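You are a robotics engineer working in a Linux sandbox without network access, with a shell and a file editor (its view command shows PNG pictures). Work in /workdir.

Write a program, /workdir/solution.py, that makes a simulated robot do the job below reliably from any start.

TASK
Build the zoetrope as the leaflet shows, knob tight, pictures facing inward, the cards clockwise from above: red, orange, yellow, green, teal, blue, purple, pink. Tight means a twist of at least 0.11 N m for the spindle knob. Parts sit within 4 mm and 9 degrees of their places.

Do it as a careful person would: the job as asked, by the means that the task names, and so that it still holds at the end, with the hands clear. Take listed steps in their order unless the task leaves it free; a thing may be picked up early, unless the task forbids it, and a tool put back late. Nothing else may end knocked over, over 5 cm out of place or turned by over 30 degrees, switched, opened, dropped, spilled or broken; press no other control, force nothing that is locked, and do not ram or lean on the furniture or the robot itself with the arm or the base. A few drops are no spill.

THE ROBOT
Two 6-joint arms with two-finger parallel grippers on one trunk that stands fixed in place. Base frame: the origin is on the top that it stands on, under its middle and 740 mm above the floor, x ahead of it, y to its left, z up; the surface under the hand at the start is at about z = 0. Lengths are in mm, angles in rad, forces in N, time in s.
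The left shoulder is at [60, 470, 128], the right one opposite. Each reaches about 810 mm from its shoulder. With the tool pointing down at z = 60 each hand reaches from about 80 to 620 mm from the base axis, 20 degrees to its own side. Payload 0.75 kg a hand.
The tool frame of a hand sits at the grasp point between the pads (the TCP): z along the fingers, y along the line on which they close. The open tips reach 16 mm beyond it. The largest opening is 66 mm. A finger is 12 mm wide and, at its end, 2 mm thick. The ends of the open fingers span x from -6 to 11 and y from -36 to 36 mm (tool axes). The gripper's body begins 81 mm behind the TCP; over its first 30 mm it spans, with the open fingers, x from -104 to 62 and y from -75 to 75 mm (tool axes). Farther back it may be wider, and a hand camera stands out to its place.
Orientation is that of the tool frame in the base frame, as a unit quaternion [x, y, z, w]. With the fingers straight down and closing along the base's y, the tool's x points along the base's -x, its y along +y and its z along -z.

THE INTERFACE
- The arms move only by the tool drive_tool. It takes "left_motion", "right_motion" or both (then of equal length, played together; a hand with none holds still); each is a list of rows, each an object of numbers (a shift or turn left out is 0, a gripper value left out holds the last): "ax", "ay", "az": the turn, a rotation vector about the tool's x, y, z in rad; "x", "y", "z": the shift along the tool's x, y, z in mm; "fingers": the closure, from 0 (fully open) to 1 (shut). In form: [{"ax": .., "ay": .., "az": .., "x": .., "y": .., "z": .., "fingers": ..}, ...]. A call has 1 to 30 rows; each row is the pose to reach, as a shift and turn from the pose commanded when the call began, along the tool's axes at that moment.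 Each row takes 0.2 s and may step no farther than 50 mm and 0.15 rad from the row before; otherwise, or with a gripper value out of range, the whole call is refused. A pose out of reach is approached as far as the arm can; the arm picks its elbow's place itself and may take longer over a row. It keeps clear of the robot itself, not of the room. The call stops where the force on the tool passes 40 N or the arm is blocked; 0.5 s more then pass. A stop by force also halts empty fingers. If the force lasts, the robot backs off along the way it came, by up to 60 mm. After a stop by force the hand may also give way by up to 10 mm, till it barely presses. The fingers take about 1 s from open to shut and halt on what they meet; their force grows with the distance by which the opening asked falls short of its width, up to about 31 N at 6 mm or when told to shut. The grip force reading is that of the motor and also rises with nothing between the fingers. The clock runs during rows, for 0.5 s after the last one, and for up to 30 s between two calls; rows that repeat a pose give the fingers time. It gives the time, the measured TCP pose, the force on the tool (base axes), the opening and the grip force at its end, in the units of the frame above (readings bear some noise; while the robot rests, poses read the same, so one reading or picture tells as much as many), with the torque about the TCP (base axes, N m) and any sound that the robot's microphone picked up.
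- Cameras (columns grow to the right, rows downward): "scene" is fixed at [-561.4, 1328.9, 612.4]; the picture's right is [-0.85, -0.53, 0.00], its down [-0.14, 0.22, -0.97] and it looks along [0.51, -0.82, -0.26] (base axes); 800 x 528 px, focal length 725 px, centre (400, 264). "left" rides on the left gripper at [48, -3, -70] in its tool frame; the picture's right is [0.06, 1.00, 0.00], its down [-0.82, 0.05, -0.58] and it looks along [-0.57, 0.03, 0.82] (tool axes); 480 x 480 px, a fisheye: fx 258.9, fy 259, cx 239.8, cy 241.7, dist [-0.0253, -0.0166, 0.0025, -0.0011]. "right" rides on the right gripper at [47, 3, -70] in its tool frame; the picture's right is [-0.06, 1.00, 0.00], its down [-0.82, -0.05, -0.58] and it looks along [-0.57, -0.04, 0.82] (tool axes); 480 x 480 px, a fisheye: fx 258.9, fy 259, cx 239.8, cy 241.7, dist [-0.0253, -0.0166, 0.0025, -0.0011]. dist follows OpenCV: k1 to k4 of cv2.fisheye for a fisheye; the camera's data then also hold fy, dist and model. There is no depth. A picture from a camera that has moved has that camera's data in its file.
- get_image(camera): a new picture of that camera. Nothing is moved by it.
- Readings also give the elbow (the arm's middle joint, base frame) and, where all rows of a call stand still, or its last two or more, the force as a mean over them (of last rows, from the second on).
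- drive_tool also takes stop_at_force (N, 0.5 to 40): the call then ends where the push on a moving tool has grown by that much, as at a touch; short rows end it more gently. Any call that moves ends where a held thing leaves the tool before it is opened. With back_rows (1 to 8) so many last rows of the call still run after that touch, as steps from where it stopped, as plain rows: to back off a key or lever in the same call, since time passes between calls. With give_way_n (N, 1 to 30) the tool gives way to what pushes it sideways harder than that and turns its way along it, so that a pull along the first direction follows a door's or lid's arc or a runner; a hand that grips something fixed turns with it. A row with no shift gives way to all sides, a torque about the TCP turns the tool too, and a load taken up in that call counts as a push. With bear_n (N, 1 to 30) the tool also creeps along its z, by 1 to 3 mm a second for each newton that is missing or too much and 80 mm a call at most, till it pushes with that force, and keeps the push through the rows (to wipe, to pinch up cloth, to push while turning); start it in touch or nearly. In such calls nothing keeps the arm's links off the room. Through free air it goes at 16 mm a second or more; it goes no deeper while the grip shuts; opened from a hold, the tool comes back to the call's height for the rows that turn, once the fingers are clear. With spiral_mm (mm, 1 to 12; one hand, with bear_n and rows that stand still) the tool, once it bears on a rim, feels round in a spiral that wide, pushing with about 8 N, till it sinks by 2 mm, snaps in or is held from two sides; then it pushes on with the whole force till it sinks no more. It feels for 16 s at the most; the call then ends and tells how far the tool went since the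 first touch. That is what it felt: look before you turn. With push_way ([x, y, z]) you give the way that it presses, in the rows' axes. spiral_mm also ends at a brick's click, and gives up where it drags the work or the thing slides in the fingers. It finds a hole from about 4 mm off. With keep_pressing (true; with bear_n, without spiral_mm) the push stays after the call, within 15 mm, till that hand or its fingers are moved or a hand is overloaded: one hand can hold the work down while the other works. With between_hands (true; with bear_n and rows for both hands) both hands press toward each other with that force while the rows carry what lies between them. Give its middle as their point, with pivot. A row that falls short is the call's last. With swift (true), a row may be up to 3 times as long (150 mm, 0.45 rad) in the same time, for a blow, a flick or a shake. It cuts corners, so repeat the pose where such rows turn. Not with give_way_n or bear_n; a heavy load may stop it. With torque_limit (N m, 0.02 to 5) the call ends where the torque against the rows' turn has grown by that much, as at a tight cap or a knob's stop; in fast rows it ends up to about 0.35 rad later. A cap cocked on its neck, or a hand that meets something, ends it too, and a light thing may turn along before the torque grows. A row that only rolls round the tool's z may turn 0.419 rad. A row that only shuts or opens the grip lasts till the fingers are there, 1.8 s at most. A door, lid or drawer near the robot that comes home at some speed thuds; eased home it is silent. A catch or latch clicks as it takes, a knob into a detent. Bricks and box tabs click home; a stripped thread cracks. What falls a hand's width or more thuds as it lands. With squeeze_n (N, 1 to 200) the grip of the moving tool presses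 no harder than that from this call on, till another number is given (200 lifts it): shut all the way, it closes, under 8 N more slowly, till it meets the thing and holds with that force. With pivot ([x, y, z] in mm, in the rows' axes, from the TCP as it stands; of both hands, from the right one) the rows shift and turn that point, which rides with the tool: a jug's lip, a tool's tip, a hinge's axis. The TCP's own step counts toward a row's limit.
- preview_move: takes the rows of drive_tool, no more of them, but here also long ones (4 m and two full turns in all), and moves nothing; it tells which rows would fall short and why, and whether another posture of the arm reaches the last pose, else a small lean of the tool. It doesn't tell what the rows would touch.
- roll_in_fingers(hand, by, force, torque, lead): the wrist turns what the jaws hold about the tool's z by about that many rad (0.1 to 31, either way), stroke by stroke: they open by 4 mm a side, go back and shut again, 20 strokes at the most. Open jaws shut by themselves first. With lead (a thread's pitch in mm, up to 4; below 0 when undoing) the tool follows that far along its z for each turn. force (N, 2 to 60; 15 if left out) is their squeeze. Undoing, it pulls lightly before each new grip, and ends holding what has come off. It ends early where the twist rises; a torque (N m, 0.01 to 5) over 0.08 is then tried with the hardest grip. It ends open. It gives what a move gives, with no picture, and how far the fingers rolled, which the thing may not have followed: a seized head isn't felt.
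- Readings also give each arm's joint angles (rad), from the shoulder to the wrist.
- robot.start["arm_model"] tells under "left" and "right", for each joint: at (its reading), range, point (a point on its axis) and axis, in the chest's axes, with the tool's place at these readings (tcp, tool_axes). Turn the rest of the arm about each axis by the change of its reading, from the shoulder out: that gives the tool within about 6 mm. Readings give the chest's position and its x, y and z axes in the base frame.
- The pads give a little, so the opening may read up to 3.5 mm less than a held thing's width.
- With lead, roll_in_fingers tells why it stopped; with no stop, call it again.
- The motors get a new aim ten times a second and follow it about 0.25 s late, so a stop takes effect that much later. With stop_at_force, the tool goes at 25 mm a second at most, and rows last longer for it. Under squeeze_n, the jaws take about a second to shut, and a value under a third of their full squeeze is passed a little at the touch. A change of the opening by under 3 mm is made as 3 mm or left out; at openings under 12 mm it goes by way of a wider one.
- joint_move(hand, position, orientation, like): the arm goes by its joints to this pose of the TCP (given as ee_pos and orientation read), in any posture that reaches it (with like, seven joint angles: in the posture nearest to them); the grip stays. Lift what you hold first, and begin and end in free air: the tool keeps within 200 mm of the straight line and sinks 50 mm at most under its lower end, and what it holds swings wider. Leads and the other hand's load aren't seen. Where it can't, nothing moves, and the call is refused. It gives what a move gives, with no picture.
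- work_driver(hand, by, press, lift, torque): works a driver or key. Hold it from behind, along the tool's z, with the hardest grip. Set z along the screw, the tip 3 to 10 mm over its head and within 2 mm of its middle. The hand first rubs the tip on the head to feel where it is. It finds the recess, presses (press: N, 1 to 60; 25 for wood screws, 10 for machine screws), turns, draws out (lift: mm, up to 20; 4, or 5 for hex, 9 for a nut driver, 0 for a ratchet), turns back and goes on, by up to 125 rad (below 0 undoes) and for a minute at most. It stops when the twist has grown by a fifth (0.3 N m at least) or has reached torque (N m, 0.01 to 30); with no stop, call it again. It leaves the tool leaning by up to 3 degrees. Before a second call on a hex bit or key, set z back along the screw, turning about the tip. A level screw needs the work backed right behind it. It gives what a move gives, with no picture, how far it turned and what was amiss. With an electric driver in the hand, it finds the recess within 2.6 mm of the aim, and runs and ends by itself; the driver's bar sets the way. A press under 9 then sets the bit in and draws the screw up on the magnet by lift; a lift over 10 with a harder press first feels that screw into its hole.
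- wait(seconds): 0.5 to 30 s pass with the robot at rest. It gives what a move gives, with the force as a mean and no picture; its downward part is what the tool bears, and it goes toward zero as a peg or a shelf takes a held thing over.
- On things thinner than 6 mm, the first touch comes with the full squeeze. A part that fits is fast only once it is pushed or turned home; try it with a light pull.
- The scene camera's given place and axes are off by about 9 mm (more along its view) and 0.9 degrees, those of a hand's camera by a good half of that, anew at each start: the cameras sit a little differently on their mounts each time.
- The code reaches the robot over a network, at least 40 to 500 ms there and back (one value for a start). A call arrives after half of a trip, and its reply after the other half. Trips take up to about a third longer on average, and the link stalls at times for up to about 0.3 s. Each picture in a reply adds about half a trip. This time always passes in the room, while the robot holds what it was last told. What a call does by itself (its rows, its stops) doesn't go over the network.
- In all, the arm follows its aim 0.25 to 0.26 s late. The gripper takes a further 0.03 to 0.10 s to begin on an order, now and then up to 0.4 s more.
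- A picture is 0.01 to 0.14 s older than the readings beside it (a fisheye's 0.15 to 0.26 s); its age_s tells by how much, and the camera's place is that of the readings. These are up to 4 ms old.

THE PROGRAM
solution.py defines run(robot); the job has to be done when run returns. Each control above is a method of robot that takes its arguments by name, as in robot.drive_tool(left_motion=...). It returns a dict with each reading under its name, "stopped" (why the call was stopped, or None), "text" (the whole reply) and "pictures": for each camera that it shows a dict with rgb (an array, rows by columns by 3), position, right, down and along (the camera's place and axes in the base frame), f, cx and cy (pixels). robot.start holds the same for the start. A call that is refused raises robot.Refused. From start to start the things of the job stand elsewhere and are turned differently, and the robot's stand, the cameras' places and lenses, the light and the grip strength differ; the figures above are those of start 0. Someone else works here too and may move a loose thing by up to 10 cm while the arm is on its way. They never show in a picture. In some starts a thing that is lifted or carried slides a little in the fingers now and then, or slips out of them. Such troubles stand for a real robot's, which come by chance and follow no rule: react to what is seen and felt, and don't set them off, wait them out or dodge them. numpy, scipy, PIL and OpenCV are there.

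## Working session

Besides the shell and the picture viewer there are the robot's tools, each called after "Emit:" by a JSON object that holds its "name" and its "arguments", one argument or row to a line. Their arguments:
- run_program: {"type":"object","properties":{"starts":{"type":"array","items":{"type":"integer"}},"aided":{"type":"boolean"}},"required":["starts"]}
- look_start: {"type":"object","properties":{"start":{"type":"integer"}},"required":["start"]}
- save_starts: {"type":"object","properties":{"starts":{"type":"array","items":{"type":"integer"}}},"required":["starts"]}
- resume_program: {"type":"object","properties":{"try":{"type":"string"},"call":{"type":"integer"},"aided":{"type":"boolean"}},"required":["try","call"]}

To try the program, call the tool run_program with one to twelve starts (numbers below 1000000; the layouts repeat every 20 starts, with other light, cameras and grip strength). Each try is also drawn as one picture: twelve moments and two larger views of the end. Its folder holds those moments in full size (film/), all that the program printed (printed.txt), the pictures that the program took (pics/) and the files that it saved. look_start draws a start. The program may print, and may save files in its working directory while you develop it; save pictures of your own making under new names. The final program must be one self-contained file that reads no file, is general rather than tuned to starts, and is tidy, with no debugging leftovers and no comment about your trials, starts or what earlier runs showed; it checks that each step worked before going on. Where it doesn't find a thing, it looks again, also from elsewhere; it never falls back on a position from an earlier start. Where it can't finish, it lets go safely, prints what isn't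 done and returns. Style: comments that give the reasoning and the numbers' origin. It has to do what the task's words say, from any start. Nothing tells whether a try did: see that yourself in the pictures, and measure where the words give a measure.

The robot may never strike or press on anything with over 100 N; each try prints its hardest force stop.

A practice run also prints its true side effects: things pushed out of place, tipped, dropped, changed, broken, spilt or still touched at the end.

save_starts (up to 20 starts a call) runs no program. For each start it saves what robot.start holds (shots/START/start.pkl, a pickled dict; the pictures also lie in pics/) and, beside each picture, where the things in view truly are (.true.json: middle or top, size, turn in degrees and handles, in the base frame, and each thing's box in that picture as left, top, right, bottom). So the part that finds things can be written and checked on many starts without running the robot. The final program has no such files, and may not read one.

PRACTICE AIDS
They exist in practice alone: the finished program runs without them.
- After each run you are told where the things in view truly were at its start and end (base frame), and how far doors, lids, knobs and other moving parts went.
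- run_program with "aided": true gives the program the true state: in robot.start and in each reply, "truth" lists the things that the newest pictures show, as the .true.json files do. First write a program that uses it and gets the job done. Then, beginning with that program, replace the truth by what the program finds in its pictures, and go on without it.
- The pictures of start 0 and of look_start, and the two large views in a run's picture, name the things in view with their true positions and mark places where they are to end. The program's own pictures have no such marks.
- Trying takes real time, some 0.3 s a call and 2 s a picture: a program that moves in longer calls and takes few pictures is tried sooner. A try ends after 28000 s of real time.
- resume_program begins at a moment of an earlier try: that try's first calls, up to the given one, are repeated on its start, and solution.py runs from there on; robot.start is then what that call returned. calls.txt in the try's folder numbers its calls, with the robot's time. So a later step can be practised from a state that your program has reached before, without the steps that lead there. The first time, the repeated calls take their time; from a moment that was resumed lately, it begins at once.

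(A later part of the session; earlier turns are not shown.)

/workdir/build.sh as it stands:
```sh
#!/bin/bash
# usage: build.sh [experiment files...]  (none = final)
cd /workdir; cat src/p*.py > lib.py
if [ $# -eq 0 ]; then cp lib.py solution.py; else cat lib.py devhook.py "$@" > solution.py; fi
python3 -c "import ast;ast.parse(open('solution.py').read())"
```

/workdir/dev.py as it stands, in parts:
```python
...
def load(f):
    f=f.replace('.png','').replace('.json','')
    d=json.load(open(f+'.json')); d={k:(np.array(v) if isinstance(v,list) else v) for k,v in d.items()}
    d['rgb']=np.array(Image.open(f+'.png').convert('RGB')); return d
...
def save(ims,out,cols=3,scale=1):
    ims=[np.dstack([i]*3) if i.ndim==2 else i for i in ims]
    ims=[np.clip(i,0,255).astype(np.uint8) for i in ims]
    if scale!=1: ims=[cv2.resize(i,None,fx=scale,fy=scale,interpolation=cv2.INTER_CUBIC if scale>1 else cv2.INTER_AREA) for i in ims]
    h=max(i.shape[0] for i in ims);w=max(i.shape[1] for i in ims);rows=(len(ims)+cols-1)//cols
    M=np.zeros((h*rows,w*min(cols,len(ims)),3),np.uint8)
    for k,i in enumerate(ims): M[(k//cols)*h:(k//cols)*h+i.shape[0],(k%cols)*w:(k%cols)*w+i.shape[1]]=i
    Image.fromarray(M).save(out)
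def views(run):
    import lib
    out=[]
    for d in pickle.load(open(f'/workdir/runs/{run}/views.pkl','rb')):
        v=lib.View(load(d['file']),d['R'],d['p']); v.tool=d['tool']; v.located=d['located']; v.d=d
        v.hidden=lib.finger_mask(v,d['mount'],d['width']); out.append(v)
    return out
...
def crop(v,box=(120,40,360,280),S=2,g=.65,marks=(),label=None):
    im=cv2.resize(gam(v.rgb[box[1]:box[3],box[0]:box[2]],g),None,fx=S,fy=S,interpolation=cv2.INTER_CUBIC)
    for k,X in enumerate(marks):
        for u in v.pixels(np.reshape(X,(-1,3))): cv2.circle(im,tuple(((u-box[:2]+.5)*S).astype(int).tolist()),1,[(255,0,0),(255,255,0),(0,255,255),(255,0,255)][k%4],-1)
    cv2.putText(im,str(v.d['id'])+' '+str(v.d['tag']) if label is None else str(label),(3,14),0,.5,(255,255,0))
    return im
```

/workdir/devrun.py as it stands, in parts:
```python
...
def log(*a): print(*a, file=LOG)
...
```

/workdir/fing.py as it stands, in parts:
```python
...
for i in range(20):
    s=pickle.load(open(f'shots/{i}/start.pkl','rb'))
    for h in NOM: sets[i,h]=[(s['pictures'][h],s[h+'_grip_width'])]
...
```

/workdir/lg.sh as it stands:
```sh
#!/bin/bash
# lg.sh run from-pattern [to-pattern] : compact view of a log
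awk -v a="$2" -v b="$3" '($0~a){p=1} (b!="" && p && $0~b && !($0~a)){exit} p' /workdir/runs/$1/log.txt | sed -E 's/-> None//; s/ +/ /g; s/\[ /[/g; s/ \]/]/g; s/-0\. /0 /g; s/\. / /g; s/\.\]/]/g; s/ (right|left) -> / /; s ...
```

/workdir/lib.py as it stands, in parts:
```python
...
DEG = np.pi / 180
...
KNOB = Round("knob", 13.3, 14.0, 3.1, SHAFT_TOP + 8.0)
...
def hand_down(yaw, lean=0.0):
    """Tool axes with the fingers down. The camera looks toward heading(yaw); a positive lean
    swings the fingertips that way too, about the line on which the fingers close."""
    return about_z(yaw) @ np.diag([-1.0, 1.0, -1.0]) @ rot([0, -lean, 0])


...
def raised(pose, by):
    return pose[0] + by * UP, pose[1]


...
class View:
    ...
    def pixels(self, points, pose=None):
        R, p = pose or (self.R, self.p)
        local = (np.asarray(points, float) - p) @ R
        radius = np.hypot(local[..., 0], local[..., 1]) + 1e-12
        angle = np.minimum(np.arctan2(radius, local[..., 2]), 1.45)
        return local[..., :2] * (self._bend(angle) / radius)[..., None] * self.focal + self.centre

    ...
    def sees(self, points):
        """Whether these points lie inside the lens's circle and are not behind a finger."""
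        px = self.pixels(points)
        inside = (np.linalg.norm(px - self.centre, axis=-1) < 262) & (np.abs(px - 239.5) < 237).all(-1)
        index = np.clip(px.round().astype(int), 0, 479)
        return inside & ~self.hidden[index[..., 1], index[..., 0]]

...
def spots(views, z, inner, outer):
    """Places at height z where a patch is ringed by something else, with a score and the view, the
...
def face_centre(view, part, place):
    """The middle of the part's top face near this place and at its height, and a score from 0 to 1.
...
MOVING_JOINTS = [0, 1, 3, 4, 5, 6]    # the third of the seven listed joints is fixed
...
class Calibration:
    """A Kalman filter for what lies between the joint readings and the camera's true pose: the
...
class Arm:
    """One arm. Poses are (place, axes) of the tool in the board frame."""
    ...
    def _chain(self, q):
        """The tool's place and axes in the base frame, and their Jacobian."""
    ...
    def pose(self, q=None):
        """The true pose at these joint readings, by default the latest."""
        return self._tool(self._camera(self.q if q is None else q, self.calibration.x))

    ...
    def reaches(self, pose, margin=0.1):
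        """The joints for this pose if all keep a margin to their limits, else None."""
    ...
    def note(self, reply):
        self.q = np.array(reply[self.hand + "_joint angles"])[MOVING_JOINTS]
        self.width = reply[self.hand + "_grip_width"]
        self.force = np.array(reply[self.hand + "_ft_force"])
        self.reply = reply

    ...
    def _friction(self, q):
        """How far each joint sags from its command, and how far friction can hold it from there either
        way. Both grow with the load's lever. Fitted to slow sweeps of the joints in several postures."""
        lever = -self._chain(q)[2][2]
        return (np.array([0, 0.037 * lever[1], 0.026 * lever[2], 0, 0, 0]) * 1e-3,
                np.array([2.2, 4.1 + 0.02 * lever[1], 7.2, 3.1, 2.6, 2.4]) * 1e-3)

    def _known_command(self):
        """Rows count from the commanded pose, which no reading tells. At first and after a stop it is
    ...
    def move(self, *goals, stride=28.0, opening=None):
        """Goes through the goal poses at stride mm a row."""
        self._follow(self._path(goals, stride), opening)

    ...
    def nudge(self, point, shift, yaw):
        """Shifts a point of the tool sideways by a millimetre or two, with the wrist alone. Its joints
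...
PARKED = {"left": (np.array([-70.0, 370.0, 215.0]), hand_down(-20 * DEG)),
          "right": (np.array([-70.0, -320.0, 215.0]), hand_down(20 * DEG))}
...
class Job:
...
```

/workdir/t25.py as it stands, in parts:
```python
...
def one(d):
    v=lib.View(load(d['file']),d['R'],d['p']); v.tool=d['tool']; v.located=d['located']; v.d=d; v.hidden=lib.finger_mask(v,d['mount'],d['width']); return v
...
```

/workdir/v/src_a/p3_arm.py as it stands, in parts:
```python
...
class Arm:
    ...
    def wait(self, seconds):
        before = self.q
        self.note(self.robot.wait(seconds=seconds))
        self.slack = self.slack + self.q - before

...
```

```bash
cd /workdir && cat > /tmp/a.py <<'E'
import sys; sys.path.insert(0,'/workdir')
from t25 import *
D=pickle.load(open('runs/022_start6/views.pkl','rb'))
c=np.array([-136,56,11.]); ims=[]
for i in list(range(0,10))+[19,20,22,25]:
    v=one(D[i])
    if not v.sees(c): continue
    u=v.pixels(c).round().astype(int); r=int(22*260/np.linalg.norm(v.p-c))+4
    u=np.clip(u,r,480-r); ims.append(crop(v,(u[0]-r,u[1]-r,u[0]+r,u[1]+r),200/(2*r)))
    sp=[(round(float(s),2),p,round(float(face_centre(v,KNOB,p)[1]),2)) for s,p,_ in spots([v],18.0,(grey,6,10),(ground,20,26))]
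    print(i,v.p,sp[:4])
im=np.array(Image.open('runs/022_start6/film/05_124s.png').convert('RGB'))
save(ims,'v/a.png',5); a=np.array(Image.open('v/a.png')); 
save([a,im],'v/a.png',1)
E
python3 /tmp/a.py
```

```text
0 [-48.2 126.1 294.4] [(0.95, array([-126.,  -80.,   18.]), -0.74), (0.82, array([-136.,   58.,   18.]), -0.33), (0.65, array([188.,  -8.,  18.]), -0.04), (0.63, array([188., 228.,  18.]), -0.08)]
2 [-62.4 196.2 259.7] [(0.85, array([-126.,  -80.,   18.]), -0.57), (0.85, array([-136.,   58.,   18.]), -0.67), (0.8, array([188., -82.,  18.]), -0.22), (0.7, array([188., 302.,  18.]), -0.05)]
3 [-101.4  205.2  270.8] [(0.85, array([-138.,   58.,   18.]), -0.1), (0.59, array([188., 304.,  18.]), -0.08), (0.58, array([-122.,  -68.,   18.]), -0.92), (0.47, array([188.,  72.,  18.]), -0.04)]
6 [-117.1 -202.6  272.2] [(0.95, array([-126.,  -82.,   18.]), -0.64), (0.87, array([-138.,   52.,   18.]), -0.59), (0.59, array([-196., -372.,   18.]), 0.04), (0.49, array([-190., -410.,   18.]), -0.0)]
8 [-33.4 -74.5 248.3] [(0.97, array([-126.,  -82.,   18.]), -0.69), (0.83, array([-134.,   54.,   18.]), -0.61), (0.82, array([188., -88.,  18.]), -0.08), (0.7, array([188.,  96.,  18.]), -0.0)]
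19 [-33.3 -38.9 266.3] [(0.85, array([-136.,   54.,   18.]), -0.56), (0.83, array([188., -92.,  18.]), -0.12), (0.79, array([188., -54.,  18.]), -0.09), (0.75, array([188.,  54.,  18.]), -0.09)]
20 [-90.1 -40.8 265.2] [(0.85, array([-138.,   54.,   18.]), 0.15), (0.78, array([188., -92.,  18.]), -0.07), (0.69, array([188., -44.,  18.]), -0.07), (0.57, array([-300.,   30.,   18.]), -0.1)]
22 [-90.9 167.9 258.1] [(0.84, array([-136.,   58.,   18.]), -0.12), (0.78, array([188., -84.,  18.]), -0.2), (0.64, array([188., 304.,  18.]), -0.06), (0.63, array([188.,  24.,  18.]), 0.2)]
25 [-211.3 -174.8  267.8] [(0.79, array([-140.,   52.,   18.]), 0.26), (0.63, array([-330.,    0.,   18.]), -0.19), (0.44, array([-44., 204.,  18.]), -0.05), (0.42, array([-160.,  202.,   18.]), -0.45)]
```

View /workdir/v/a.png

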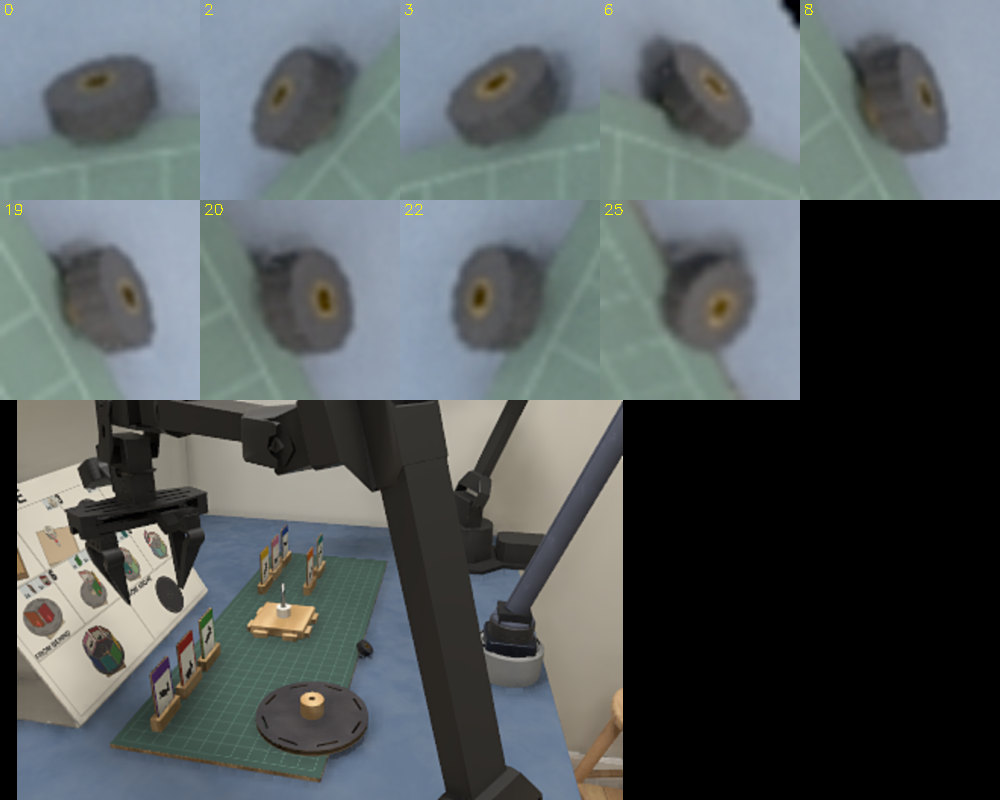

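```bash
cd /workdir && cat > /tmp/a.py <<'E'
import sys; sys.path.insert(0,'/workdir')
from dev import *
ims=[cv2.resize(load(f'shots/{i}/pics/000_scene')['rgb'],None,fx=.36,fy=.36,interpolation=cv2.INTER_AREA) for i in range(20)]
for i,im in enumerate(ims): cv2.putText(im,str(i),(3,14),0,.5,(255,255,0))
save(ims,'v/a.png',5)
for i in range(20):
    s=pickle.load(open(f'shots/{i}/start.pkl','rb')); print(i,s['left_elbow'],s['right_elbow'],end=' | ')
E
python3 /tmp/a.py; grep -l leant runs/*/log.txt
```

```text
0 [193.1, 273.0, 320.0] [85.0, -442.0, 431.9] | 1 [163.0, 333.0, 381.1] [144.0, -396.1, 413.1] | 2 [171.8, 315.0, 367.0] [97.0, -441.0, 430.0] | 3 [195.0, 270.9, 317.0] [88.0, -448.9, 432.0] | 4 [180.9, 298.2, 351.1] [134.0, -406.0, 418.1] | 5 [182.0, 295.0, 347.2] [109.1, -411.9, 423.9] | 6 [175.9, 309.0, 361.0] [147.1, -391.7, 410.9] | 7 [179.0, 302.9, 355.2] [101.0, -422.0, 427.2] | 8 [148.1, 307.1, 370.8] [88.1, -437.9, 430.8] | 9 [169.0, 320.0, 370.9] [93.8, -430.9, 429.9] | 10 [162.9, 331.2, 380.1] [133.9, -420.0, 421.0] | 11 [173.1, 312.1, 363.9] [97.9, -426.9, 427.8] | 12 [159.1, 337.8, 386.1] [127.0, -388.9, 414.9] | 13 [159.0, 338.9, 386.1] [114.8, -404.9, 422.1] | 14 [162.1, 334.0, 381.9] [113.9, -446.0, 428.1] | 15 [175.0, 309.9, 362.0] [101.8, -421.9, 427.0] | 16 [177.0, 305.8, 358.0] [150.1, -414.0, 415.0] | 17 [159.1, 337.9, 385.0] [125.7, -415.0, 421.8] | 18 [137.0, 374.0, 408.1] [130.9, -383.0, 412.0] | 19 [178.9, 301.0, 353.0] [121.9, -417.8, 422.8] | runs/022_start6/log.txt
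```

View /workdir/v/a.png

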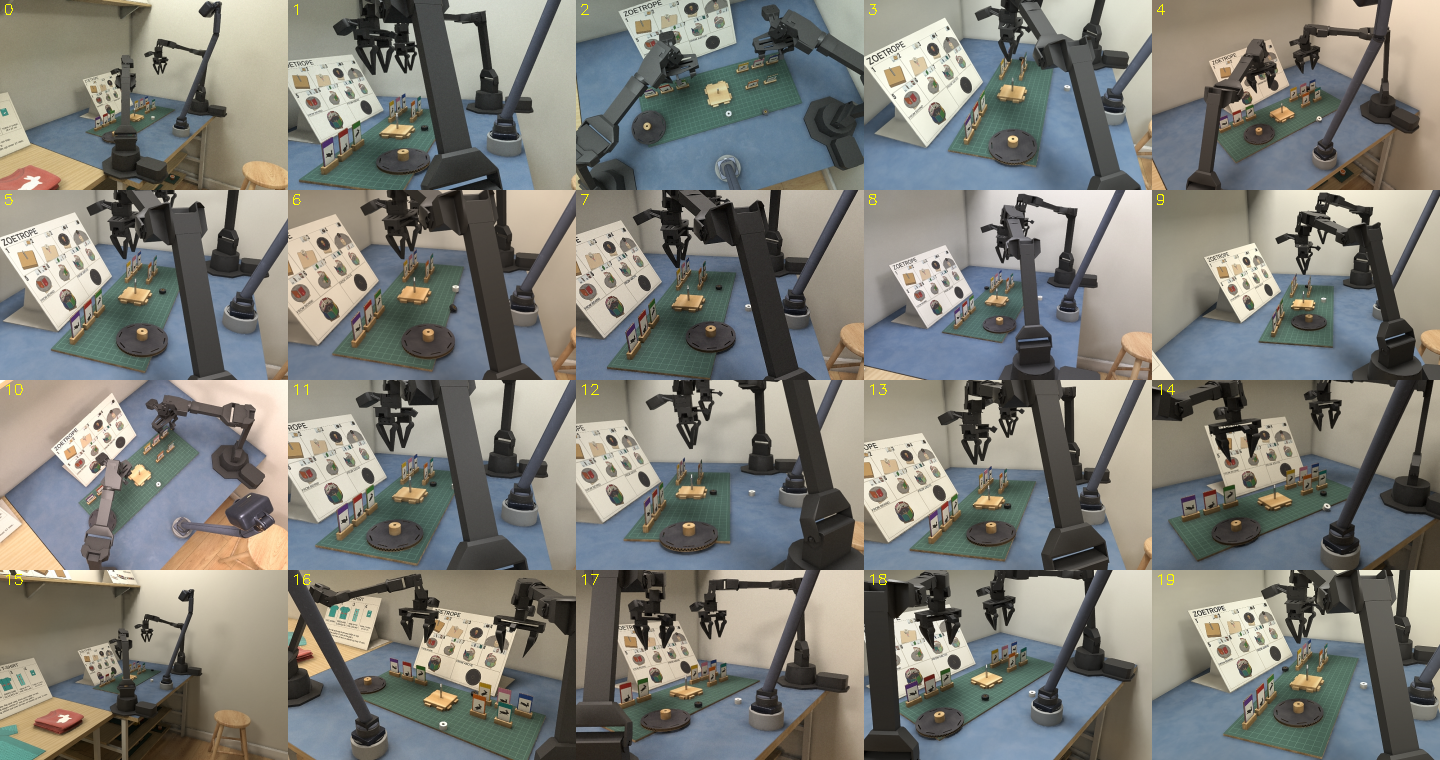

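```bash
cd /workdir && ./lg.sh 022_start1 'CHECKPOINT green' 'CHECKPOINT teal' | sed -n '/insert_card/,$p' | grep -v see_stand | head -60; ./lg.sh 022_start1 'CHECKPOINT collar' 'CHECKPOINT room' | grep -v see_stand | sed -n '/put_on/,$p' | head -24
```

```text
insert_card left [call 641 t 780]
move left ([63.7 56.6 156.6] R[16.6 -17.1 -45.9]) err [0.9 0 -1.1]
look v162 [64.1 56.7 153.9][16.2 -16.9 -46.1] w2.0 T:[66 54 115] y-46 t0
held card [-3 0 2.1] foot [28.4 -0.1 75.7]
move left ([52 45.6 143.7] R[15.7 -16.1 -45.8]) 5 err [2.3 0.2 0.2]
line_up left [1.1 0.5] [call 645 t 788]
look v163 [54.3 45.9 145][15.8 -16 -45.5] w2.0 T:[56 44 106] y-45 t1
move left ([51.9 45.5 133.8] R[15.7 -16.1 -45.7]) 3 err [1.7 -1.5 6]
look v164 [53.3 44.5 140.6][15.8 -16.1 -45.5] w2.0 T:[55 42 102] y-45 t1
move left ([52 45.3 133.7] R[15.7 -16.1 -45.8]) 3 err [1.1 -1.5 1.2]
look v165 [53.7 42.6 139.4][15.6 -16.5 -45.6] w2.0 T:[56 40 101] y-45 t1
move left ([51.9 45.4 133.6] R[15.7 -16.1 -45.7]) 3 err [2 -1.4 3.6]
look v166 [53.3 44 137.6][15.5 -16.4 -45.4] w2.0 T:[55 41 100] y-45 t1
move left ([52 45.4 133.7] R[15.7 -16.1 -45.8]) 3 err [2.5 -0.5 4.3]
look v167 [53.7 44.1 138.7][15.8 -16.2 -45.6] w2.0 T:[56 42 100] y-45 t1
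move left ([51.8 45.4 133.7] R[15.7 -16 -45.7]) 3 err [2.2 -0.5 2.7]
look v168 [53.9 44.6 137.8][15.8 -16.3 -45.5] w2.0 T:[57 43 99] y-45 t1
move left ([51.9 45.4 133.7] R[15.7 -16.1 -45.7]) 3 err [1.6 0 4.3]
look v169 [53.5 45.7 138.3][15.5 -16.1 -45.4] w2.0 T:[55 43 100] y-45 t1
move left ([51.9 45.5 133.7] R[15.7 -16.1 -45.7]) 3 err [1.8 0 5.4]
look v170 [52.7 45.2 138.3][15.6 -16.1 -45.3] w2.0 T:[55 43 100] y-45 t1
move left ([51.9 45.4 133.7] R[15.7 -16.1 -45.7]) 3 err [1.3 -0.3 2.6]
look v171 [52.6 44.8 136.4][15.6 -16.4 -45.5] w2.0 T:[55 42 98] y-45 t1
move left ([51.9 45.5 133.6] R[15.7 -16 -45.7]) 3 err [0.4 0 1.9]
look v172 [51.8 45.9 134.9][15.4 -16.1 -45.5] w2.0 T:[54 44 96] y-45 t2
line_up -> v172 
move left ([52 45.7 120.5] R[15.3 -16.2 -45.6]) 3.0 err [4.6 -1.3 4.4]
lower left v172 [28.4 -0.1 75.7] 39.465 
look v173 [55.9 44.7 127.7][15.4 -16.2 -45.2] w2.0 T:[58 43 89] y-45 t1
insert_card TROUBLE the green card has missed its slot
add_card TROUBLE the green card has missed its slot
recover [call 677 t 811]
move left ([56.1 44.8 157.4] R[15.4 -16.2 -45.2]) 6 err [1.2 -1.5 2.3]
add_card green [call 678 t 813]
insert_card left [call 678 t 813]
move left ([63.3 56.7 159.8] R[15.7 -16 -45.7]) err [2.9 2.9 -4.5]
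look v174 [66.5 61 154.3][15.5 -15.6 -45.1] w2.0 T:[69 60 115] y-45 t2
held card [-3 0 2.1] foot [28.5 -0.1 75.7]
move left ([52.6 44.6 143.3] R[15.5 -16.4 -46.8]) 5 err [3 1 0.1]
line_up left [1.1 0.5] [call 682 t 818]
look v175 [55 46.4 143.3][15.2 -15.9 -46.7] w2.0 T:[57 45 105] y-46 t2
move left ([52.4 44.6 133.3] R[15.5 -16.4 -46.7]) 3 err [1.9 -0.3 6.2]
look v176 [54.2 44.6 140][15.5 -16.4 -46.6] w2.0 T:[56 42 101] y-46 t1
move left ([52.4 44.6 133.4] R[15.5 -16.4 -46.7]) 3 err [1.1 -0.5 5.3]
look v177 [53.2 44.6 140.1][15.6 -16.3 -46.6] w2.0 T:[55 42 102] y-46 t1
move left ([52.4 44.6 133.3] R[15.5 -16.4 -46.7]) 3 err [0.2 -0.8 3]
look v178 [52.3 44.2 137.9][15.2 -16.4 -46.6] w2.0 T:[54 42 99] y-46 t1
move left ([52.4 44.4 133.3] R[15.5 -16.4 -46.8]) 3 err [2 0 3.1]
look v179 [54.2 44.5 139.2][15.6 -16.5 -46.7] w2.0 T:[56 42 100] y-46 t1
move left ([52.4 44.6 133.3] R[15.5 -16.4 -46.8]) 3 err [1.7 -0.5 2.5]
look v180 [54.5 44.7 137.1][15.4 -16.6 -46.8] w2.0 T:[57 43 98] y-47 t1
move left ([52.4 44.6 133.3] R[15.5 -16.4 -46.7]) 3 err [1.9 -0.1 3.1]
look v181 [53.9 45.1 137][15.3 -16.5 -46.7] w2.0 T:[56 43 98] y-46 t1
move left ([52.5 44.5 133.3] R[15.5 -16.4 -46.8]) 3 err [1.4 -0.3 3.8]
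look v182 [54.2 44.2 139.6][15.3 -16.8 -46.6] w2.0 T:[56 41 101] y-46 t1
move left ([52.4 44.5 133.3] R[15.5 -16.4 -46.8]) 3 err [1.7 -1.1 5.9]
look v183 [53.7 43.7 140.5][15.7 -16.5 -46.6] w2.0 T:[56 41 102] y-46 t1
move left ([52.6 44.4 133.4] R[15.5 -16.5 -46.9]) 3 err [0.9 -1.5 1.5]
look v184 [53.8 42.9 138.2][15.5 -16.7 -46.7] PRED [0.1 0.2 -1] w2.0 T:[56 40 101] y-46 t1
move left ([52.5 44.5 133.3] R[15.5 -16.4 -46.8]) 3 err [1.2 -1.5 3]
put_on_spindle right [call 70 t 61]
move right ([12.3 4.5 130.5] R[-8.5 -12.3 55.3]) err [0.3 0.3 -3.8]
move right ([12.3 4.5 116.5] R[-8.5 -12.3 55.3]) 5 err [0.2 0.1 -1.7]
line_up right 0.550 [call 72 t 66]
look v13 [11.6 3.9 113.4][-8.8 -12.6 55] w22.9 T:[9 0 103] y47 t0
check_load right v13 [1.6 -0.1 10.9] lean -15.2 at [9.1 0.1 103.3] T:[9 0 103] y47 t0
move right ([12.4 3.9 105.1] R[-8.5 -12.3 55.2]) 3 err [-0.3 -0.3 -5.1]
look v14 [12.3 3.5 100.6][-8.9 -13 55.1] w22.9 T:[10 0 91] y47 t1
check_load right v14 [1 -0.1 11.3] lean -19.2 at [10.1 0.1 90] T:[10 0 91] y47 t1
line_up TROUBLE the right arm does not reach [13 4 112]
put_on_spindle TROUBLE the right arm does not reach [13 4 112]
mount TROUBLE the right arm does not reach [13 4 112]
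recover [call 77 t 69]
move right ([12.2 3.5 130.7] R[-8.9 -13 55.1]) 6 err [-0.3 -0.4 -1.5]
mount collar [call 78 t 72]
set_down right [call 78 t 72]
passes (([-112 44.4 131] R[7.7 -17.1 114.3]) ([-112 44.4 26.8] R[7.7 -17.1 114.3])) -> True 
move right ([-102 44.2 56.8] R[7.7 -17.1 114.3]) err [-0.6 1.4 -2.7]
move right ([-102 44.2 38.8] R[7.7 -17.1 114.3]) 6 err [0 0.7 -1.2]
look v15 [-100.9 45.8 38.5][7.6 -17.8 114.4] w22.9 T:[-99 41 30] y107 t5
check_load right v15 [0.9 -0.1 11.2] lean -19.2 at [-99 41.5 28.3] T:[-99 41 30] y107 t5
move right ([-100.9 45.7 25.9] R[7.6 -17.8 114.4]) 3.0 err [-0.1 -0.5 -1.5]
lower right v15 [0.9 -0.1 11.2] 15.661 
grip 40.000 -> 40.300 
```

```bash
cd /workdir && sed -n 640,648p runs/022_start1/calls.txt | cut -c1-300; cat > /tmp/a.py <<'E'
import pickle,numpy as np
np.set_printoptions(precision=0,suppress=True,linewidth=200)
D=pickle.load(open('runs/022_start1/views.pkl','rb'))
for d in D[162:180]: print(d['id'],d['q']*1000)
import re,glob
for r in sorted(glob.glob('runs/022*')):
    L=open(r+'/log.txt').read()
    for hand in('left','right'):
        E=[]
        for b in L.split('insert_card '+hand)[1:]:
            b=b.split('lower')[0].split('grip')[0]
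            E+=[[float(x) for x in m.split()] for m in re.findall(r'move \w+ .*\) 3 err \[([^\]]*)\]',b)]
        if E: E=np.array(E); print(r,hand,len(E),np.round(E.mean(0),1).tolist(),np.round(E.std(0),1).tolist())
E
python3 /tmp/a.py; grep -h -i "trip\|network\|ms" runs/022_start1/printed.txt | head -3
```

```text
640 778.4 s drive_tool
641 780.4 s drive_tool
642 784.4 s drive_tool
643 785.2 s drive_tool
644 785.3 s get_image
645 787.5 s drive_tool
646 788.3 s drive_tool
647 788.4 s get_image
648 790.2 s drive_tool
162 [ 967.  499. 1154.  -99. 1014.  211.]
163 [ 997.  529. 1131. -115. 1028.  253.]
164 [1000.  529. 1147. -117. 1009.  265.]
165 [ 998.  536. 1136. -106. 1009.  257.]
166 [ 998.  532. 1148. -108. 1002.  260.]
167 [ 998.  532. 1147. -115. 1005.  258.]
168 [ 997.  531. 1154. -112.  998.  257.]
169 [ 997.  531. 1150. -110. 1009.  257.]
170 [ 998.  531. 1150. -112. 1007.  262.]
171 [ 998.  529. 1159. -110.  997.  258.]
172 [ 997.  529. 1162. -106.  998.  255.]
173 [ 991.  545. 1162. -105.  981.  257.]
174 [ 958.  510. 1129.  -98. 1056.  218.]
175 [ 991.  534. 1126. -103. 1037.  225.]
176 [ 995.  532. 1143. -105. 1009.  232.]
177 [ 998.  531. 1141. -110. 1012.  237.]
178 [ 997.  531. 1150. -103. 1005.  234.]
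179 [ 995.  531. 1147. -106. 1004.  232.]
runs/022_start1 left 49 [1.6, -0.3, 2.7] [0.7, 0.8, 1.9]
runs/022_start1 right 6 [-0.3, 0.1, 0.2] [0.9, 0.4, 0.5]
runs/022_start2 left 14 [-1.1, 0.1, 0.8] [0.7, 0.4, 0.7]
runs/022_start2 right 6 [-0.1, -0.2, -0.2] [0.2, 0.6, 0.4]
runs/022_start4 left 17 [-1.3, 0.4, -2.2] [0.7, 0.8, 0.9]
runs/022_start4 right 9 [0.1, -0.5, -0.6] [0.6, 0.5, 1.3]
runs/022_start7 left 4 [-1.0, -0.7, -1.1] [0.6, 0.4, 1.8]
runs/022_start7 right 8 [0.4, -0.4, -0.2] [0.8, 0.5, 0.5]
runs/022_start8 left 5 [-0.2, 0.3, -1.6] [0.8, 0.2, 0.4]
runs/022_start8 right 8 [-0.2, 0.2, -0.1] [0.4, 0.5, 0.6]
```

```bash
cd /workdir && cat > e10.py <<'E'
def log(*a): pass
def run(robot):
    cal = Calibration(); cal.x[:2] = (-348, 49); REC = []; rng = np.random.default_rng(1)
    for hand, s in (('left', 1), ('right', -1)):
        a = Arm(robot, hand, cal); b = Arm(robot, 'right' if s > 0 else 'left', cal)
        b.q = np.array(robot.wait(seconds=.5)[b.hand + '_joint angles'])[MOVING_JOINTS]; b.move(PARKED[b.hand]); a.note(b.reply)
        def do(tag, f):
            q0, c0 = a.q, a._known_command(); goal = []
            fo = a._follow
            a._follow = lambda path, opening=None: (goal.append(np.array(path)), fo(path, opening))
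            f(); del a._follow
            REC.append(dict(hand=hand, tag=tag, q0=q0, c0=c0, q=a.q, c=a.command, path=goal[0] if goal else None, fr=a._friction(a.q), J=a._chain(a.q)[2]))
        for k in range(3):
            for place, yaw, lean in (((85, s * (140 + 70 * k), 150), -s * 90, 25), ((52, s * 45, 170), -s * 45, 25), ((10, 0, 150), -s * 56, 0))[:3 if s < 0 or k == 0 else 2]:
                g = (np.array(place, float), hand_down(yaw * DEG, lean * DEG))
                do('travel', lambda: a.move(raised(g, 26))); do('relax', a.relax)
                do('down5', lambda: a.move(raised(g, 10), stride=5)); do('relax', a.relax)
                do('down3', lambda: a.move(g, stride=3)); do('relax', a.relax)
                do('up', lambda: a.move(raised(g, 7), stride=6)); do('down3', lambda: a.move(g, stride=3)); do('relax', a.relax)
                for _ in range(3):
                    sh = np.r_[rng.normal(0, 1.3, 2), 0]
                    do('nudge', lambda: a.nudge(np.array([28., 0, 75]), sh, 0)); do('relax', a.relax)
                do('lower', lambda: a.move(raised(a.pose(), -13), stride=3)); do('relax', a.relax)
                do('up', lambda: a.move(raised(a.pose(), 35), stride=8))
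    pickle.dump(REC, open('rec.pkl', 'wb'))
E
./build.sh e10.py
```

```text
(no output)
```

Emit:
{"name": "run_program", "arguments": {
  "starts": [1,2,4,7,8,12],
  "aided": true
}}

```text
start 1: the program crashed; ended at 49 s after 40 calls; force stops 0; side effects: none; picture: runs/023_start1/film.png
truly, at the start (base frame, mm): bearing collar middle [135.0, -113.0, 8.0], turned 36.0 degrees; slotted turntable middle [264.0, 150.0, 22.0], turned -115.0 degrees; red picture card middle [433.0, 161.0, 49.0], turned -90.0 degrees; orange picture card middle [348.0, -199.0, 49.0], turned -90.0 degrees; yellow picture card middle [433.0, -184.0, 49.0], turned -90.0 degrees; green picture card middle [433.0, 91.0, 49.0], turned -90.0 degrees; teal picture card middle [348.0, -284.0, 49.0], turned -90.0 degrees; blue picture card middle [433.0, -324.0, 49.0], turned -90.0 degrees; purple picture card middle [433.0, 231.0, 49.0], turned -90.0 degrees; pink picture card middle [433.0, -254.0, 49.0], turned -90.0 degrees; spindle knob middle [275.0, -103.0, 14.0], turned 178.0 degrees; spindle stand middle [358.0, -49.0, 45.0], turned -90.0 degrees; zoetrope kit board middle [348.0, -49.0, 13.0], turned -90.0 degrees; zoetrope leaflet middle [653.0, -136.0, 133.0], turned -94.0 degrees
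truly, at the end (base frame, mm): bearing collar middle [135.0, -113.0, 8.0], turned 36.0 degrees; slotted turntable middle [264.0, 150.0, 22.0], turned -115.0 degrees; red picture card middle [433.0, 161.0, 49.0], turned -90.0 degrees; orange picture card middle [348.0, -199.0, 49.0], turned -90.0 degrees; yellow picture card middle [433.0, -184.0, 49.0], turned -90.0 degrees; green picture card middle [433.0, 91.0, 49.0], turned -90.0 degrees; teal picture card middle [348.0, -284.0, 49.0], turned -90.0 degrees; blue picture card middle [433.0, -324.0, 49.0], turned -90.0 degrees; purple picture card middle [433.0, 231.0, 49.0], turned -90.0 degrees; pink picture card middle [433.0, -254.0, 49.0], turned -90.0 degrees; spindle knob middle [275.0, -103.0, 14.0], turned 178.0 degrees; spindle stand middle [358.0, -49.0, 45.0], turned -90.0 degrees; zoetrope kit board middle [348.0, -49.0, 13.0], turned -90.0 degrees; zoetrope leaflet middle [653.0, -136.0, 133.0], turned -94.0 degrees
Traceback (most recent call last):
  File "solution.py", line 1650, in run
    do('travel', lambda: a.move(raised(g, 26))); do('relax', a.relax)
    ~~^^^^^^^^^^^^^^^^^^^^^^^^^^^^^^^^^^^^^^^^^
  File "solution.py", line 1645, in do
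    f(); del a._follow
    ~^^
  File "solution.py", line 1650, in <lambda>
    do('travel', lambda: a.move(raised(g, 26))); do('relax', a.relax)
                         ~~~~~~^^^^^^^^^^^^^^^
  File "solution.py", line 948, in move
    self._follow(self._path(goals, stride), opening)
                 ~~~~~~~~~~^^^^^^^^^^^^^^^
  File "solution.py", line 896, in _path
    raise Trouble(f"the {self.hand} arm does not reach {np.round(p1)}")
<run_path>.Trouble: the left arm does not reach [ 10.   0. 176.]

start 2: the program crashed; ended at 58 s after 40 calls; force stops 0; side effects: none; picture: runs/023_start2/film.png
truly, at the start (base frame, mm): bearing collar middle [209.0, -67.0, 15.0], turned -21.0 degrees; slotted turntable middle [250.0, 272.0, 22.0], turned 2.0 degrees; red picture card middle [383.0, 161.0, 49.0], turned -90.0 degrees; orange picture card middle [298.0, -199.0, 49.0], turned -90.0 degrees; yellow picture card middle [383.0, -184.0, 49.0], turned -90.0 degrees; green picture card middle [383.0, 91.0, 49.0], turned -90.0 degrees; teal picture card middle [298.0, -284.0, 49.0], turned -90.0 degrees; blue picture card middle [383.0, -324.0, 49.0], turned -90.0 degrees; purple picture card middle [383.0, 231.0, 49.0], turned -90.0 degrees; pink picture card middle [383.0, -254.0, 49.0], turned -90.0 degrees; spindle knob middle [173.0, -219.0, 14.0], turned -122.0 degrees; spindle stand middle [308.0, -49.0, 45.0], turned -90.0 degrees; zoetrope kit board middle [298.0, -49.0, 13.0], turned -90.0 degrees; zoetrope leaflet middle [603.0, 17.0, 133.0], turned -85.0 degrees
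truly, at the end (base frame, mm): bearing collar middle [209.0, -67.0, 15.0], turned -21.0 degrees; slotted turntable middle [250.0, 272.0, 22.0], turned 2.0 degrees; red picture card middle [383.0, 161.0, 49.0], turned -90.0 degrees; orange picture card middle [298.0, -199.0, 49.0], turned -90.0 degrees; yellow picture card middle [383.0, -184.0, 49.0], turned -90.0 degrees; green picture card middle [383.0, 91.0, 49.0], turned -90.0 degrees; teal picture card middle [298.0, -284.0, 49.0], turned -90.0 degrees; blue picture card middle [383.0, -324.0, 49.0], turned -90.0 degrees; purple picture card middle [383.0, 231.0, 49.0], turned -90.0 degrees; pink picture card middle [383.0, -254.0, 49.0], turned -90.0 degrees; spindle knob middle [173.0, -219.0, 14.0], turned -122.0 degrees; spindle stand middle [308.0, -49.0, 45.0], turned -90.0 degrees; zoetrope kit board middle [298.0, -49.0, 13.0], turned -90.0 degrees; zoetrope leaflet middle [603.0, 17.0, 133.0], turned -85.0 degrees
Traceback (most recent call last):
  File "solution.py", line 1650, in run
    do('travel', lambda: a.move(raised(g, 26))); do('relax', a.relax)
    ~~^^^^^^^^^^^^^^^^^^^^^^^^^^^^^^^^^^^^^^^^^
  File "solution.py", line 1645, in do
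    f(); del a._follow
    ~^^
  File "solution.py", line 1650, in <lambda>
    do('travel', lambda: a.move(raised(g, 26))); do('relax', a.relax)
                         ~~~~~~^^^^^^^^^^^^^^^
  File "solution.py", line 948, in move
    self._follow(self._path(goals, stride), opening)
                 ~~~~~~~~~~^^^^^^^^^^^^^^^
  File "solution.py", line 896, in _path
    raise Trouble(f"the {self.hand} arm does not reach {np.round(p1)}")
<run_path>.Trouble: the left arm does not reach [ 10.   0. 176.]

start 4: the program crashed; ended at 54 s after 40 calls; force stops 0; side effects: none; picture: runs/023_start4/film.png
truly, at the start (base frame, mm): bearing collar middle [211.0, -168.0, 13.0], turned -104.0 degrees; slotted turntable middle [306.0, 122.0, 22.0], turned 34.0 degrees; red picture card middle [433.0, 161.0, 49.0], turned -90.0 degrees; orange picture card middle [348.0, -199.0, 49.0], turned -90.0 degrees; yellow picture card middle [433.0, -184.0, 49.0], turned -90.0 degrees; green picture card middle [433.0, 91.0, 49.0], turned -90.0 degrees; teal picture card middle [348.0, -284.0, 49.0], turned -90.0 degrees; blue picture card middle [433.0, -324.0, 49.0], turned -90.0 degrees; purple picture card middle [433.0, 231.0, 49.0], turned -90.0 degrees; pink picture card middle [433.0, -254.0, 49.0], turned -90.0 degrees; spindle knob middle [475.0, -325.0, 14.0], turned -132.0 degrees; spindle stand middle [358.0, -49.0, 45.0], turned -90.0 degrees; zoetrope kit board middle [348.0, -49.0, 13.0], turned -90.0 degrees; zoetrope leaflet middle [648.0, -51.0, 133.0], turned -81.0 degrees
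truly, at the end (base frame, mm): bearing collar middle [211.0, -168.0, 13.0], turned -104.0 degrees; slotted turntable middle [306.0, 122.0, 22.0], turned 34.0 degrees; red picture card middle [433.0, 161.0, 49.0], turned -90.0 degrees; orange picture card middle [348.0, -199.0, 49.0], turned -90.0 degrees; yellow picture card middle [433.0, -184.0, 49.0], turned -90.0 degrees; green picture card middle [433.0, 91.0, 49.0], turned -90.0 degrees; teal picture card middle [348.0, -284.0, 49.0], turned -90.0 degrees; blue picture card middle [433.0, -324.0, 49.0], turned -90.0 degrees; purple picture card middle [433.0, 231.0, 49.0], turned -90.0 degrees; pink picture card middle [433.0, -254.0, 49.0], turned -90.0 degrees; spindle knob middle [475.0, -325.0, 14.0], turned -132.0 degrees; spindle stand middle [358.0, -49.0, 45.0], turned -90.0 degrees; zoetrope kit board middle [348.0, -49.0, 13.0], turned -90.0 degrees; zoetrope leaflet middle [648.0, -51.0, 133.0], turned -81.0 degrees
Traceback (most recent call last):
  File "solution.py", line 1650, in run
    do('travel', lambda: a.move(raised(g, 26))); do('relax', a.relax)
    ~~^^^^^^^^^^^^^^^^^^^^^^^^^^^^^^^^^^^^^^^^^
  File "solution.py", line 1645, in do
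    f(); del a._follow
    ~^^
  File "solution.py", line 1650, in <lambda>
    do('travel', lambda: a.move(raised(g, 26))); do('relax', a.relax)
                         ~~~~~~^^^^^^^^^^^^^^^
  File "solution.py", line 948, in move
    self._follow(self._path(goals, stride), opening)
                 ~~~~~~~~~~^^^^^^^^^^^^^^^
  File "solution.py", line 896, in _path
    raise Trouble(f"the {self.hand} arm does not reach {np.round(p1)}")
<run_path>.Trouble: the left arm does not reach [ 10.   0. 176.]

start 7: the program crashed; ended at 61 s after 40 calls; force stops 0; side effects: none; picture: runs/023_start7/film.png
truly, at the start (base frame, mm): bearing collar middle [144.0, -52.0, 8.0], turned -139.0 degrees; slotted turntable middle [245.0, 132.0, 22.0], turned 103.0 degrees; red picture card middle [433.0, 161.0, 49.0], turned -90.0 degrees; orange picture card middle [348.0, -199.0, 49.0], turned -90.0 degrees; yellow picture card middle [433.0, -184.0, 49.0], turned -90.0 degrees; green picture card middle [433.0, 91.0, 49.0], turned -90.0 degrees; teal picture card middle [348.0, -284.0, 49.0], turned -90.0 degrees; blue picture card middle [433.0, -324.0, 49.0], turned -90.0 degrees; purple picture card middle [433.0, 231.0, 49.0], turned -90.0 degrees; pink picture card middle [433.0, -254.0, 49.0], turned -90.0 degrees; spindle knob middle [271.0, -193.0, 14.0], turned 1.0 degrees; spindle stand middle [358.0, -49.0, 45.0], turned -90.0 degrees; zoetrope kit board middle [348.0, -49.0, 13.0], turned -90.0 degrees; zoetrope leaflet middle [636.0, -33.0, 133.0], turned -93.0 degrees
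truly, at the end (base frame, mm): bearing collar middle [144.0, -52.0, 8.0], turned -139.0 degrees; slotted turntable middle [245.0, 132.0, 22.0], turned 103.0 degrees; red picture card middle [433.0, 161.0, 49.0], turned -90.0 degrees; orange picture card middle [348.0, -199.0, 49.0], turned -90.0 degrees; yellow picture card middle [433.0, -184.0, 49.0], turned -90.0 degrees; green picture card middle [433.0, 91.0, 49.0], turned -90.0 degrees; teal picture card middle [348.0, -284.0, 49.0], turned -90.0 degrees; blue picture card middle [433.0, -324.0, 49.0], turned -90.0 degrees; purple picture card middle [433.0, 231.0, 49.0], turned -90.0 degrees; pink picture card middle [433.0, -254.0, 49.0], turned -90.0 degrees; spindle knob middle [271.0, -193.0, 14.0], turned 1.0 degrees; spindle stand middle [358.0, -49.0, 45.0], turned -90.0 degrees; zoetrope kit board middle [348.0, -49.0, 13.0], turned -90.0 degrees; zoetrope leaflet middle [636.0, -33.0, 133.0], turned -93.0 degrees
Traceback (most recent call last):
  File "solution.py", line 1650, in run
    do('travel', lambda: a.move(raised(g, 26))); do('relax', a.relax)
    ~~^^^^^^^^^^^^^^^^^^^^^^^^^^^^^^^^^^^^^^^^^
  File "solution.py", line 1645, in do
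    f(); del a._follow
    ~^^
  File "solution.py", line 1650, in <lambda>
    do('travel', lambda: a.move(raised(g, 26))); do('relax', a.relax)
                         ~~~~~~^^^^^^^^^^^^^^^
  File "solution.py", line 948, in move
    self._follow(self._path(goals, stride), opening)
                 ~~~~~~~~~~^^^^^^^^^^^^^^^
  File "solution.py", line 896, in _path
    raise Trouble(f"the {self.hand} arm does not reach {np.round(p1)}")
<run_path>.Trouble: the left arm does not reach [ 10.   0. 176.]

start 8: the program crashed; ended at 52 s after 40 calls; force stops 0; side effects: none; picture: runs/023_start8/film.png
truly, at the start (base frame, mm): bearing collar middle [157.0, -163.0, 8.0], turned 150.0 degrees; slotted turntable middle [269.0, 170.0, 22.0], turned -80.0 degrees; red picture card middle [433.0, 161.0, 49.0], turned -90.0 degrees; orange picture card middle [348.0, -199.0, 49.0], turned -90.0 degrees; yellow picture card middle [433.0, -184.0, 49.0], turned -90.0 degrees; green picture card middle [433.0, 91.0, 49.0], turned -90.0 degrees; teal picture card middle [348.0, -284.0, 49.0], turned -90.0 degrees; blue picture card middle [433.0, -324.0, 49.0], turned -90.0 degrees; purple picture card middle [433.0, 231.0, 49.0], turned -90.0 degrees; pink picture card middle [433.0, -254.0, 49.0], turned -90.0 degrees; spindle knob middle [476.0, -203.0, 14.0], turned -29.0 degrees; spindle stand middle [358.0, -49.0, 45.0], turned -90.0 degrees; zoetrope kit board middle [348.0, -49.0, 13.0], turned -90.0 degrees; zoetrope leaflet middle [639.0, 69.0, 133.0], turned -92.0 degrees
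truly, at the end (base frame, mm): bearing collar middle [157.0, -163.0, 8.0], turned 150.0 degrees; slotted turntable middle [269.0, 170.0, 22.0], turned -80.0 degrees; red picture card middle [433.0, 161.0, 49.0], turned -90.0 degrees; orange picture card middle [348.0, -199.0, 49.0], turned -90.0 degrees; yellow picture card middle [433.0, -184.0, 49.0], turned -90.0 degrees; green picture card middle [433.0, 91.0, 49.0], turned -90.0 degrees; teal picture card middle [348.0, -284.0, 49.0], turned -90.0 degrees; blue picture card middle [433.0, -324.0, 49.0], turned -90.0 degrees; purple picture card middle [433.0, 231.0, 49.0], turned -90.0 degrees; pink picture card middle [433.0, -254.0, 49.0], turned -90.0 degrees; spindle knob middle [476.0, -203.0, 14.0], turned -29.0 degrees; spindle stand middle [358.0, -49.0, 45.0], turned -90.0 degrees; zoetrope kit board middle [348.0, -49.0, 13.0], turned -90.0 degrees; zoetrope leaflet middle [639.0, 69.0, 133.0], turned -92.0 degrees
Traceback (most recent call last):
  File "solution.py", line 1650, in run
    do('travel', lambda: a.move(raised(g, 26))); do('relax', a.relax)
    ~~^^^^^^^^^^^^^^^^^^^^^^^^^^^^^^^^^^^^^^^^^
  File "solution.py", line 1645, in do
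    f(); del a._follow
    ~^^
  File "solution.py", line 1650, in <lambda>
    do('travel', lambda: a.move(raised(g, 26))); do('relax', a.relax)
                         ~~~~~~^^^^^^^^^^^^^^^
  File "solution.py", line 948, in move
    self._follow(self._path(goals, stride), opening)
                 ~~~~~~~~~~^^^^^^^^^^^^^^^
  File "solution.py", line 896, in _path
    raise Trouble(f"the {self.hand} arm does not reach {np.round(p1)}")
<run_path>.Trouble: the left arm does not reach [ 10.   0. 176.]

start 12: the program crashed; ended at 60 s after 40 calls; force stops 0; side effects: none; picture: runs/023_start12/film.png
truly, at the start (base frame, mm): bearing collar middle [137.0, -70.0, 8.0], turned 68.0 degrees; slotted turntable middle [320.0, 271.0, 22.0], turned -171.0 degrees; red picture card middle [433.0, 161.0, 49.0], turned -90.0 degrees; orange picture card middle [348.0, -199.0, 49.0], turned -90.0 degrees; yellow picture card middle [433.0, -184.0, 49.0], turned -90.0 degrees; green picture card middle [433.0, 91.0, 49.0], turned -90.0 degrees; teal picture card middle [348.0, -284.0, 49.0], turned -90.0 degrees; blue picture card middle [433.0, -324.0, 49.0], turned -90.0 degrees; purple picture card middle [433.0, 231.0, 49.0], turned -90.0 degrees; pink picture card middle [433.0, -254.0, 49.0], turned -90.0 degrees; spindle knob middle [280.0, -53.0, 14.0], turned 98.0 degrees; spindle stand middle [358.0, -49.0, 45.0], turned -90.0 degrees; zoetrope kit board middle [348.0, -49.0, 13.0], turned -90.0 degrees; zoetrope leaflet middle [639.0, -21.0, 133.0], turned -98.0 degrees
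truly, at the end (base frame, mm): bearing collar middle [137.0, -70.0, 8.0], turned 68.0 degrees; slotted turntable middle [320.0, 271.0, 22.0], turned -171.0 degrees; red picture card middle [433.0, 161.0, 49.0], turned -90.0 degrees; orange picture card middle [348.0, -199.0, 49.0], turned -90.0 degrees; yellow picture card middle [433.0, -184.0, 49.0], turned -90.0 degrees; green picture card middle [433.0, 91.0, 49.0], turned -90.0 degrees; teal picture card middle [348.0, -284.0, 49.0], turned -90.0 degrees; blue picture card middle [433.0, -324.0, 49.0], turned -90.0 degrees; purple picture card middle [433.0, 231.0, 49.0], turned -90.0 degrees; pink picture card middle [433.0, -254.0, 49.0], turned -90.0 degrees; spindle knob middle [280.0, -53.0, 14.0], turned 98.0 degrees; spindle stand middle [358.0, -49.0, 45.0], turned -90.0 degrees; zoetrope kit board middle [348.0, -49.0, 13.0], turned -90.0 degrees; zoetrope leaflet middle [639.0, -21.0, 133.0], turned -98.0 degrees
Traceback (most recent call last):
  File "solution.py", line 1650, in run
    do('travel', lambda: a.move(raised(g, 26))); do('relax', a.relax)
    ~~^^^^^^^^^^^^^^^^^^^^^^^^^^^^^^^^^^^^^^^^^
  File "solution.py", line 1645, in do
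    f(); del a._follow
    ~^^
  File "solution.py", line 1650, in <lambda>
    do('travel', lambda: a.move(raised(g, 26))); do('relax', a.relax)
                         ~~~~~~^^^^^^^^^^^^^^^
  File "solution.py", line 948, in move
    self._follow(self._path(goals, stride), opening)
                 ~~~~~~~~~~^^^^^^^^^^^^^^^
  File "solution.py", line 896, in _path
    raise Trouble(f"the {self.hand} arm does not reach {np.round(p1)}")
<run_path>.Trouble: the left arm does not reach [ 10.   0. 176.]
```

```bash
cd /workdir && python3 - <<'E'
import re
s=open('e10.py').read()
s=s.replace("((10, 0, 150), -s * 56, 0))[:3 if s < 0 or k == 0 else 2]:","((10, 0, 140), -s * 56, 0 if s < 0 else 18))[:3 if s < 0 or k == 0 else 2]:")
s=s.replace("                do('travel',","                if a.reaches(raised(g, 40)) is None: continue\n                do('travel',")
s=s.replace("def run(robot):","def run(robot):\n    try: run2(robot)\n    except Exception: print(traceback.format_exc()[-200:])\n    pickle.dump(REC, open('rec.pkl', 'wb'))\nREC = []\ndef run2(robot):").replace(" REC = []; rng"," rng")
s=s.rsplit("    pickle.dump",1)[0]
open('e10.py','w').write(s)
E
./build.sh e10.py; cat > mock.py <<'E'
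from lib import *
import pickle
class R0:
    def __init__(s,i=1): s.start=pickle.load(open(f'/workdir/shots/{i}/start.pkl','rb'))
def job(i=1):
    j=Job(R0(i)); j.left.calibration.x[:2]=(-298 if i in(2,16,18) else -348,49); return j
E
python3 - <<'E'
from mock import *
j=job()
for a,s in((j.left,1),(j.right,-1)):
  for k in range(3):
    for place, yaw, lean in (((85, s * (140 + 70 * k), 150), -s * 90, 25), ((52, s * 45, 170), -s * 45, 25), ((10, 0, 140), -s * 56, 0 if s<0 else 18)):
        print(a.hand,place,a.reaches(raised((np.array(place, float), hand_down(yaw * DEG, lean * DEG)),40)) is not None,end=';')
E
```

```text
left (85, 140, 150) True;left (52, 45, 170) True;left (10, 0, 140) True;left (85, 210, 150) True;left (52, 45, 170) True;left (10, 0, 140) True;left (85, 280, 150) True;left (52, 45, 170) True;left (10, 0, 140) True;right (85, -140, 150) True;right (52, -45, 170) True;right (10, 0, 140) True;right (85, -210, 150) True;right (52, -45, 170) True;right (10, 0, 140) True;right (85, -280, 150) True;right (52, -45, 170) True;right (10, 0, 140) True;
```

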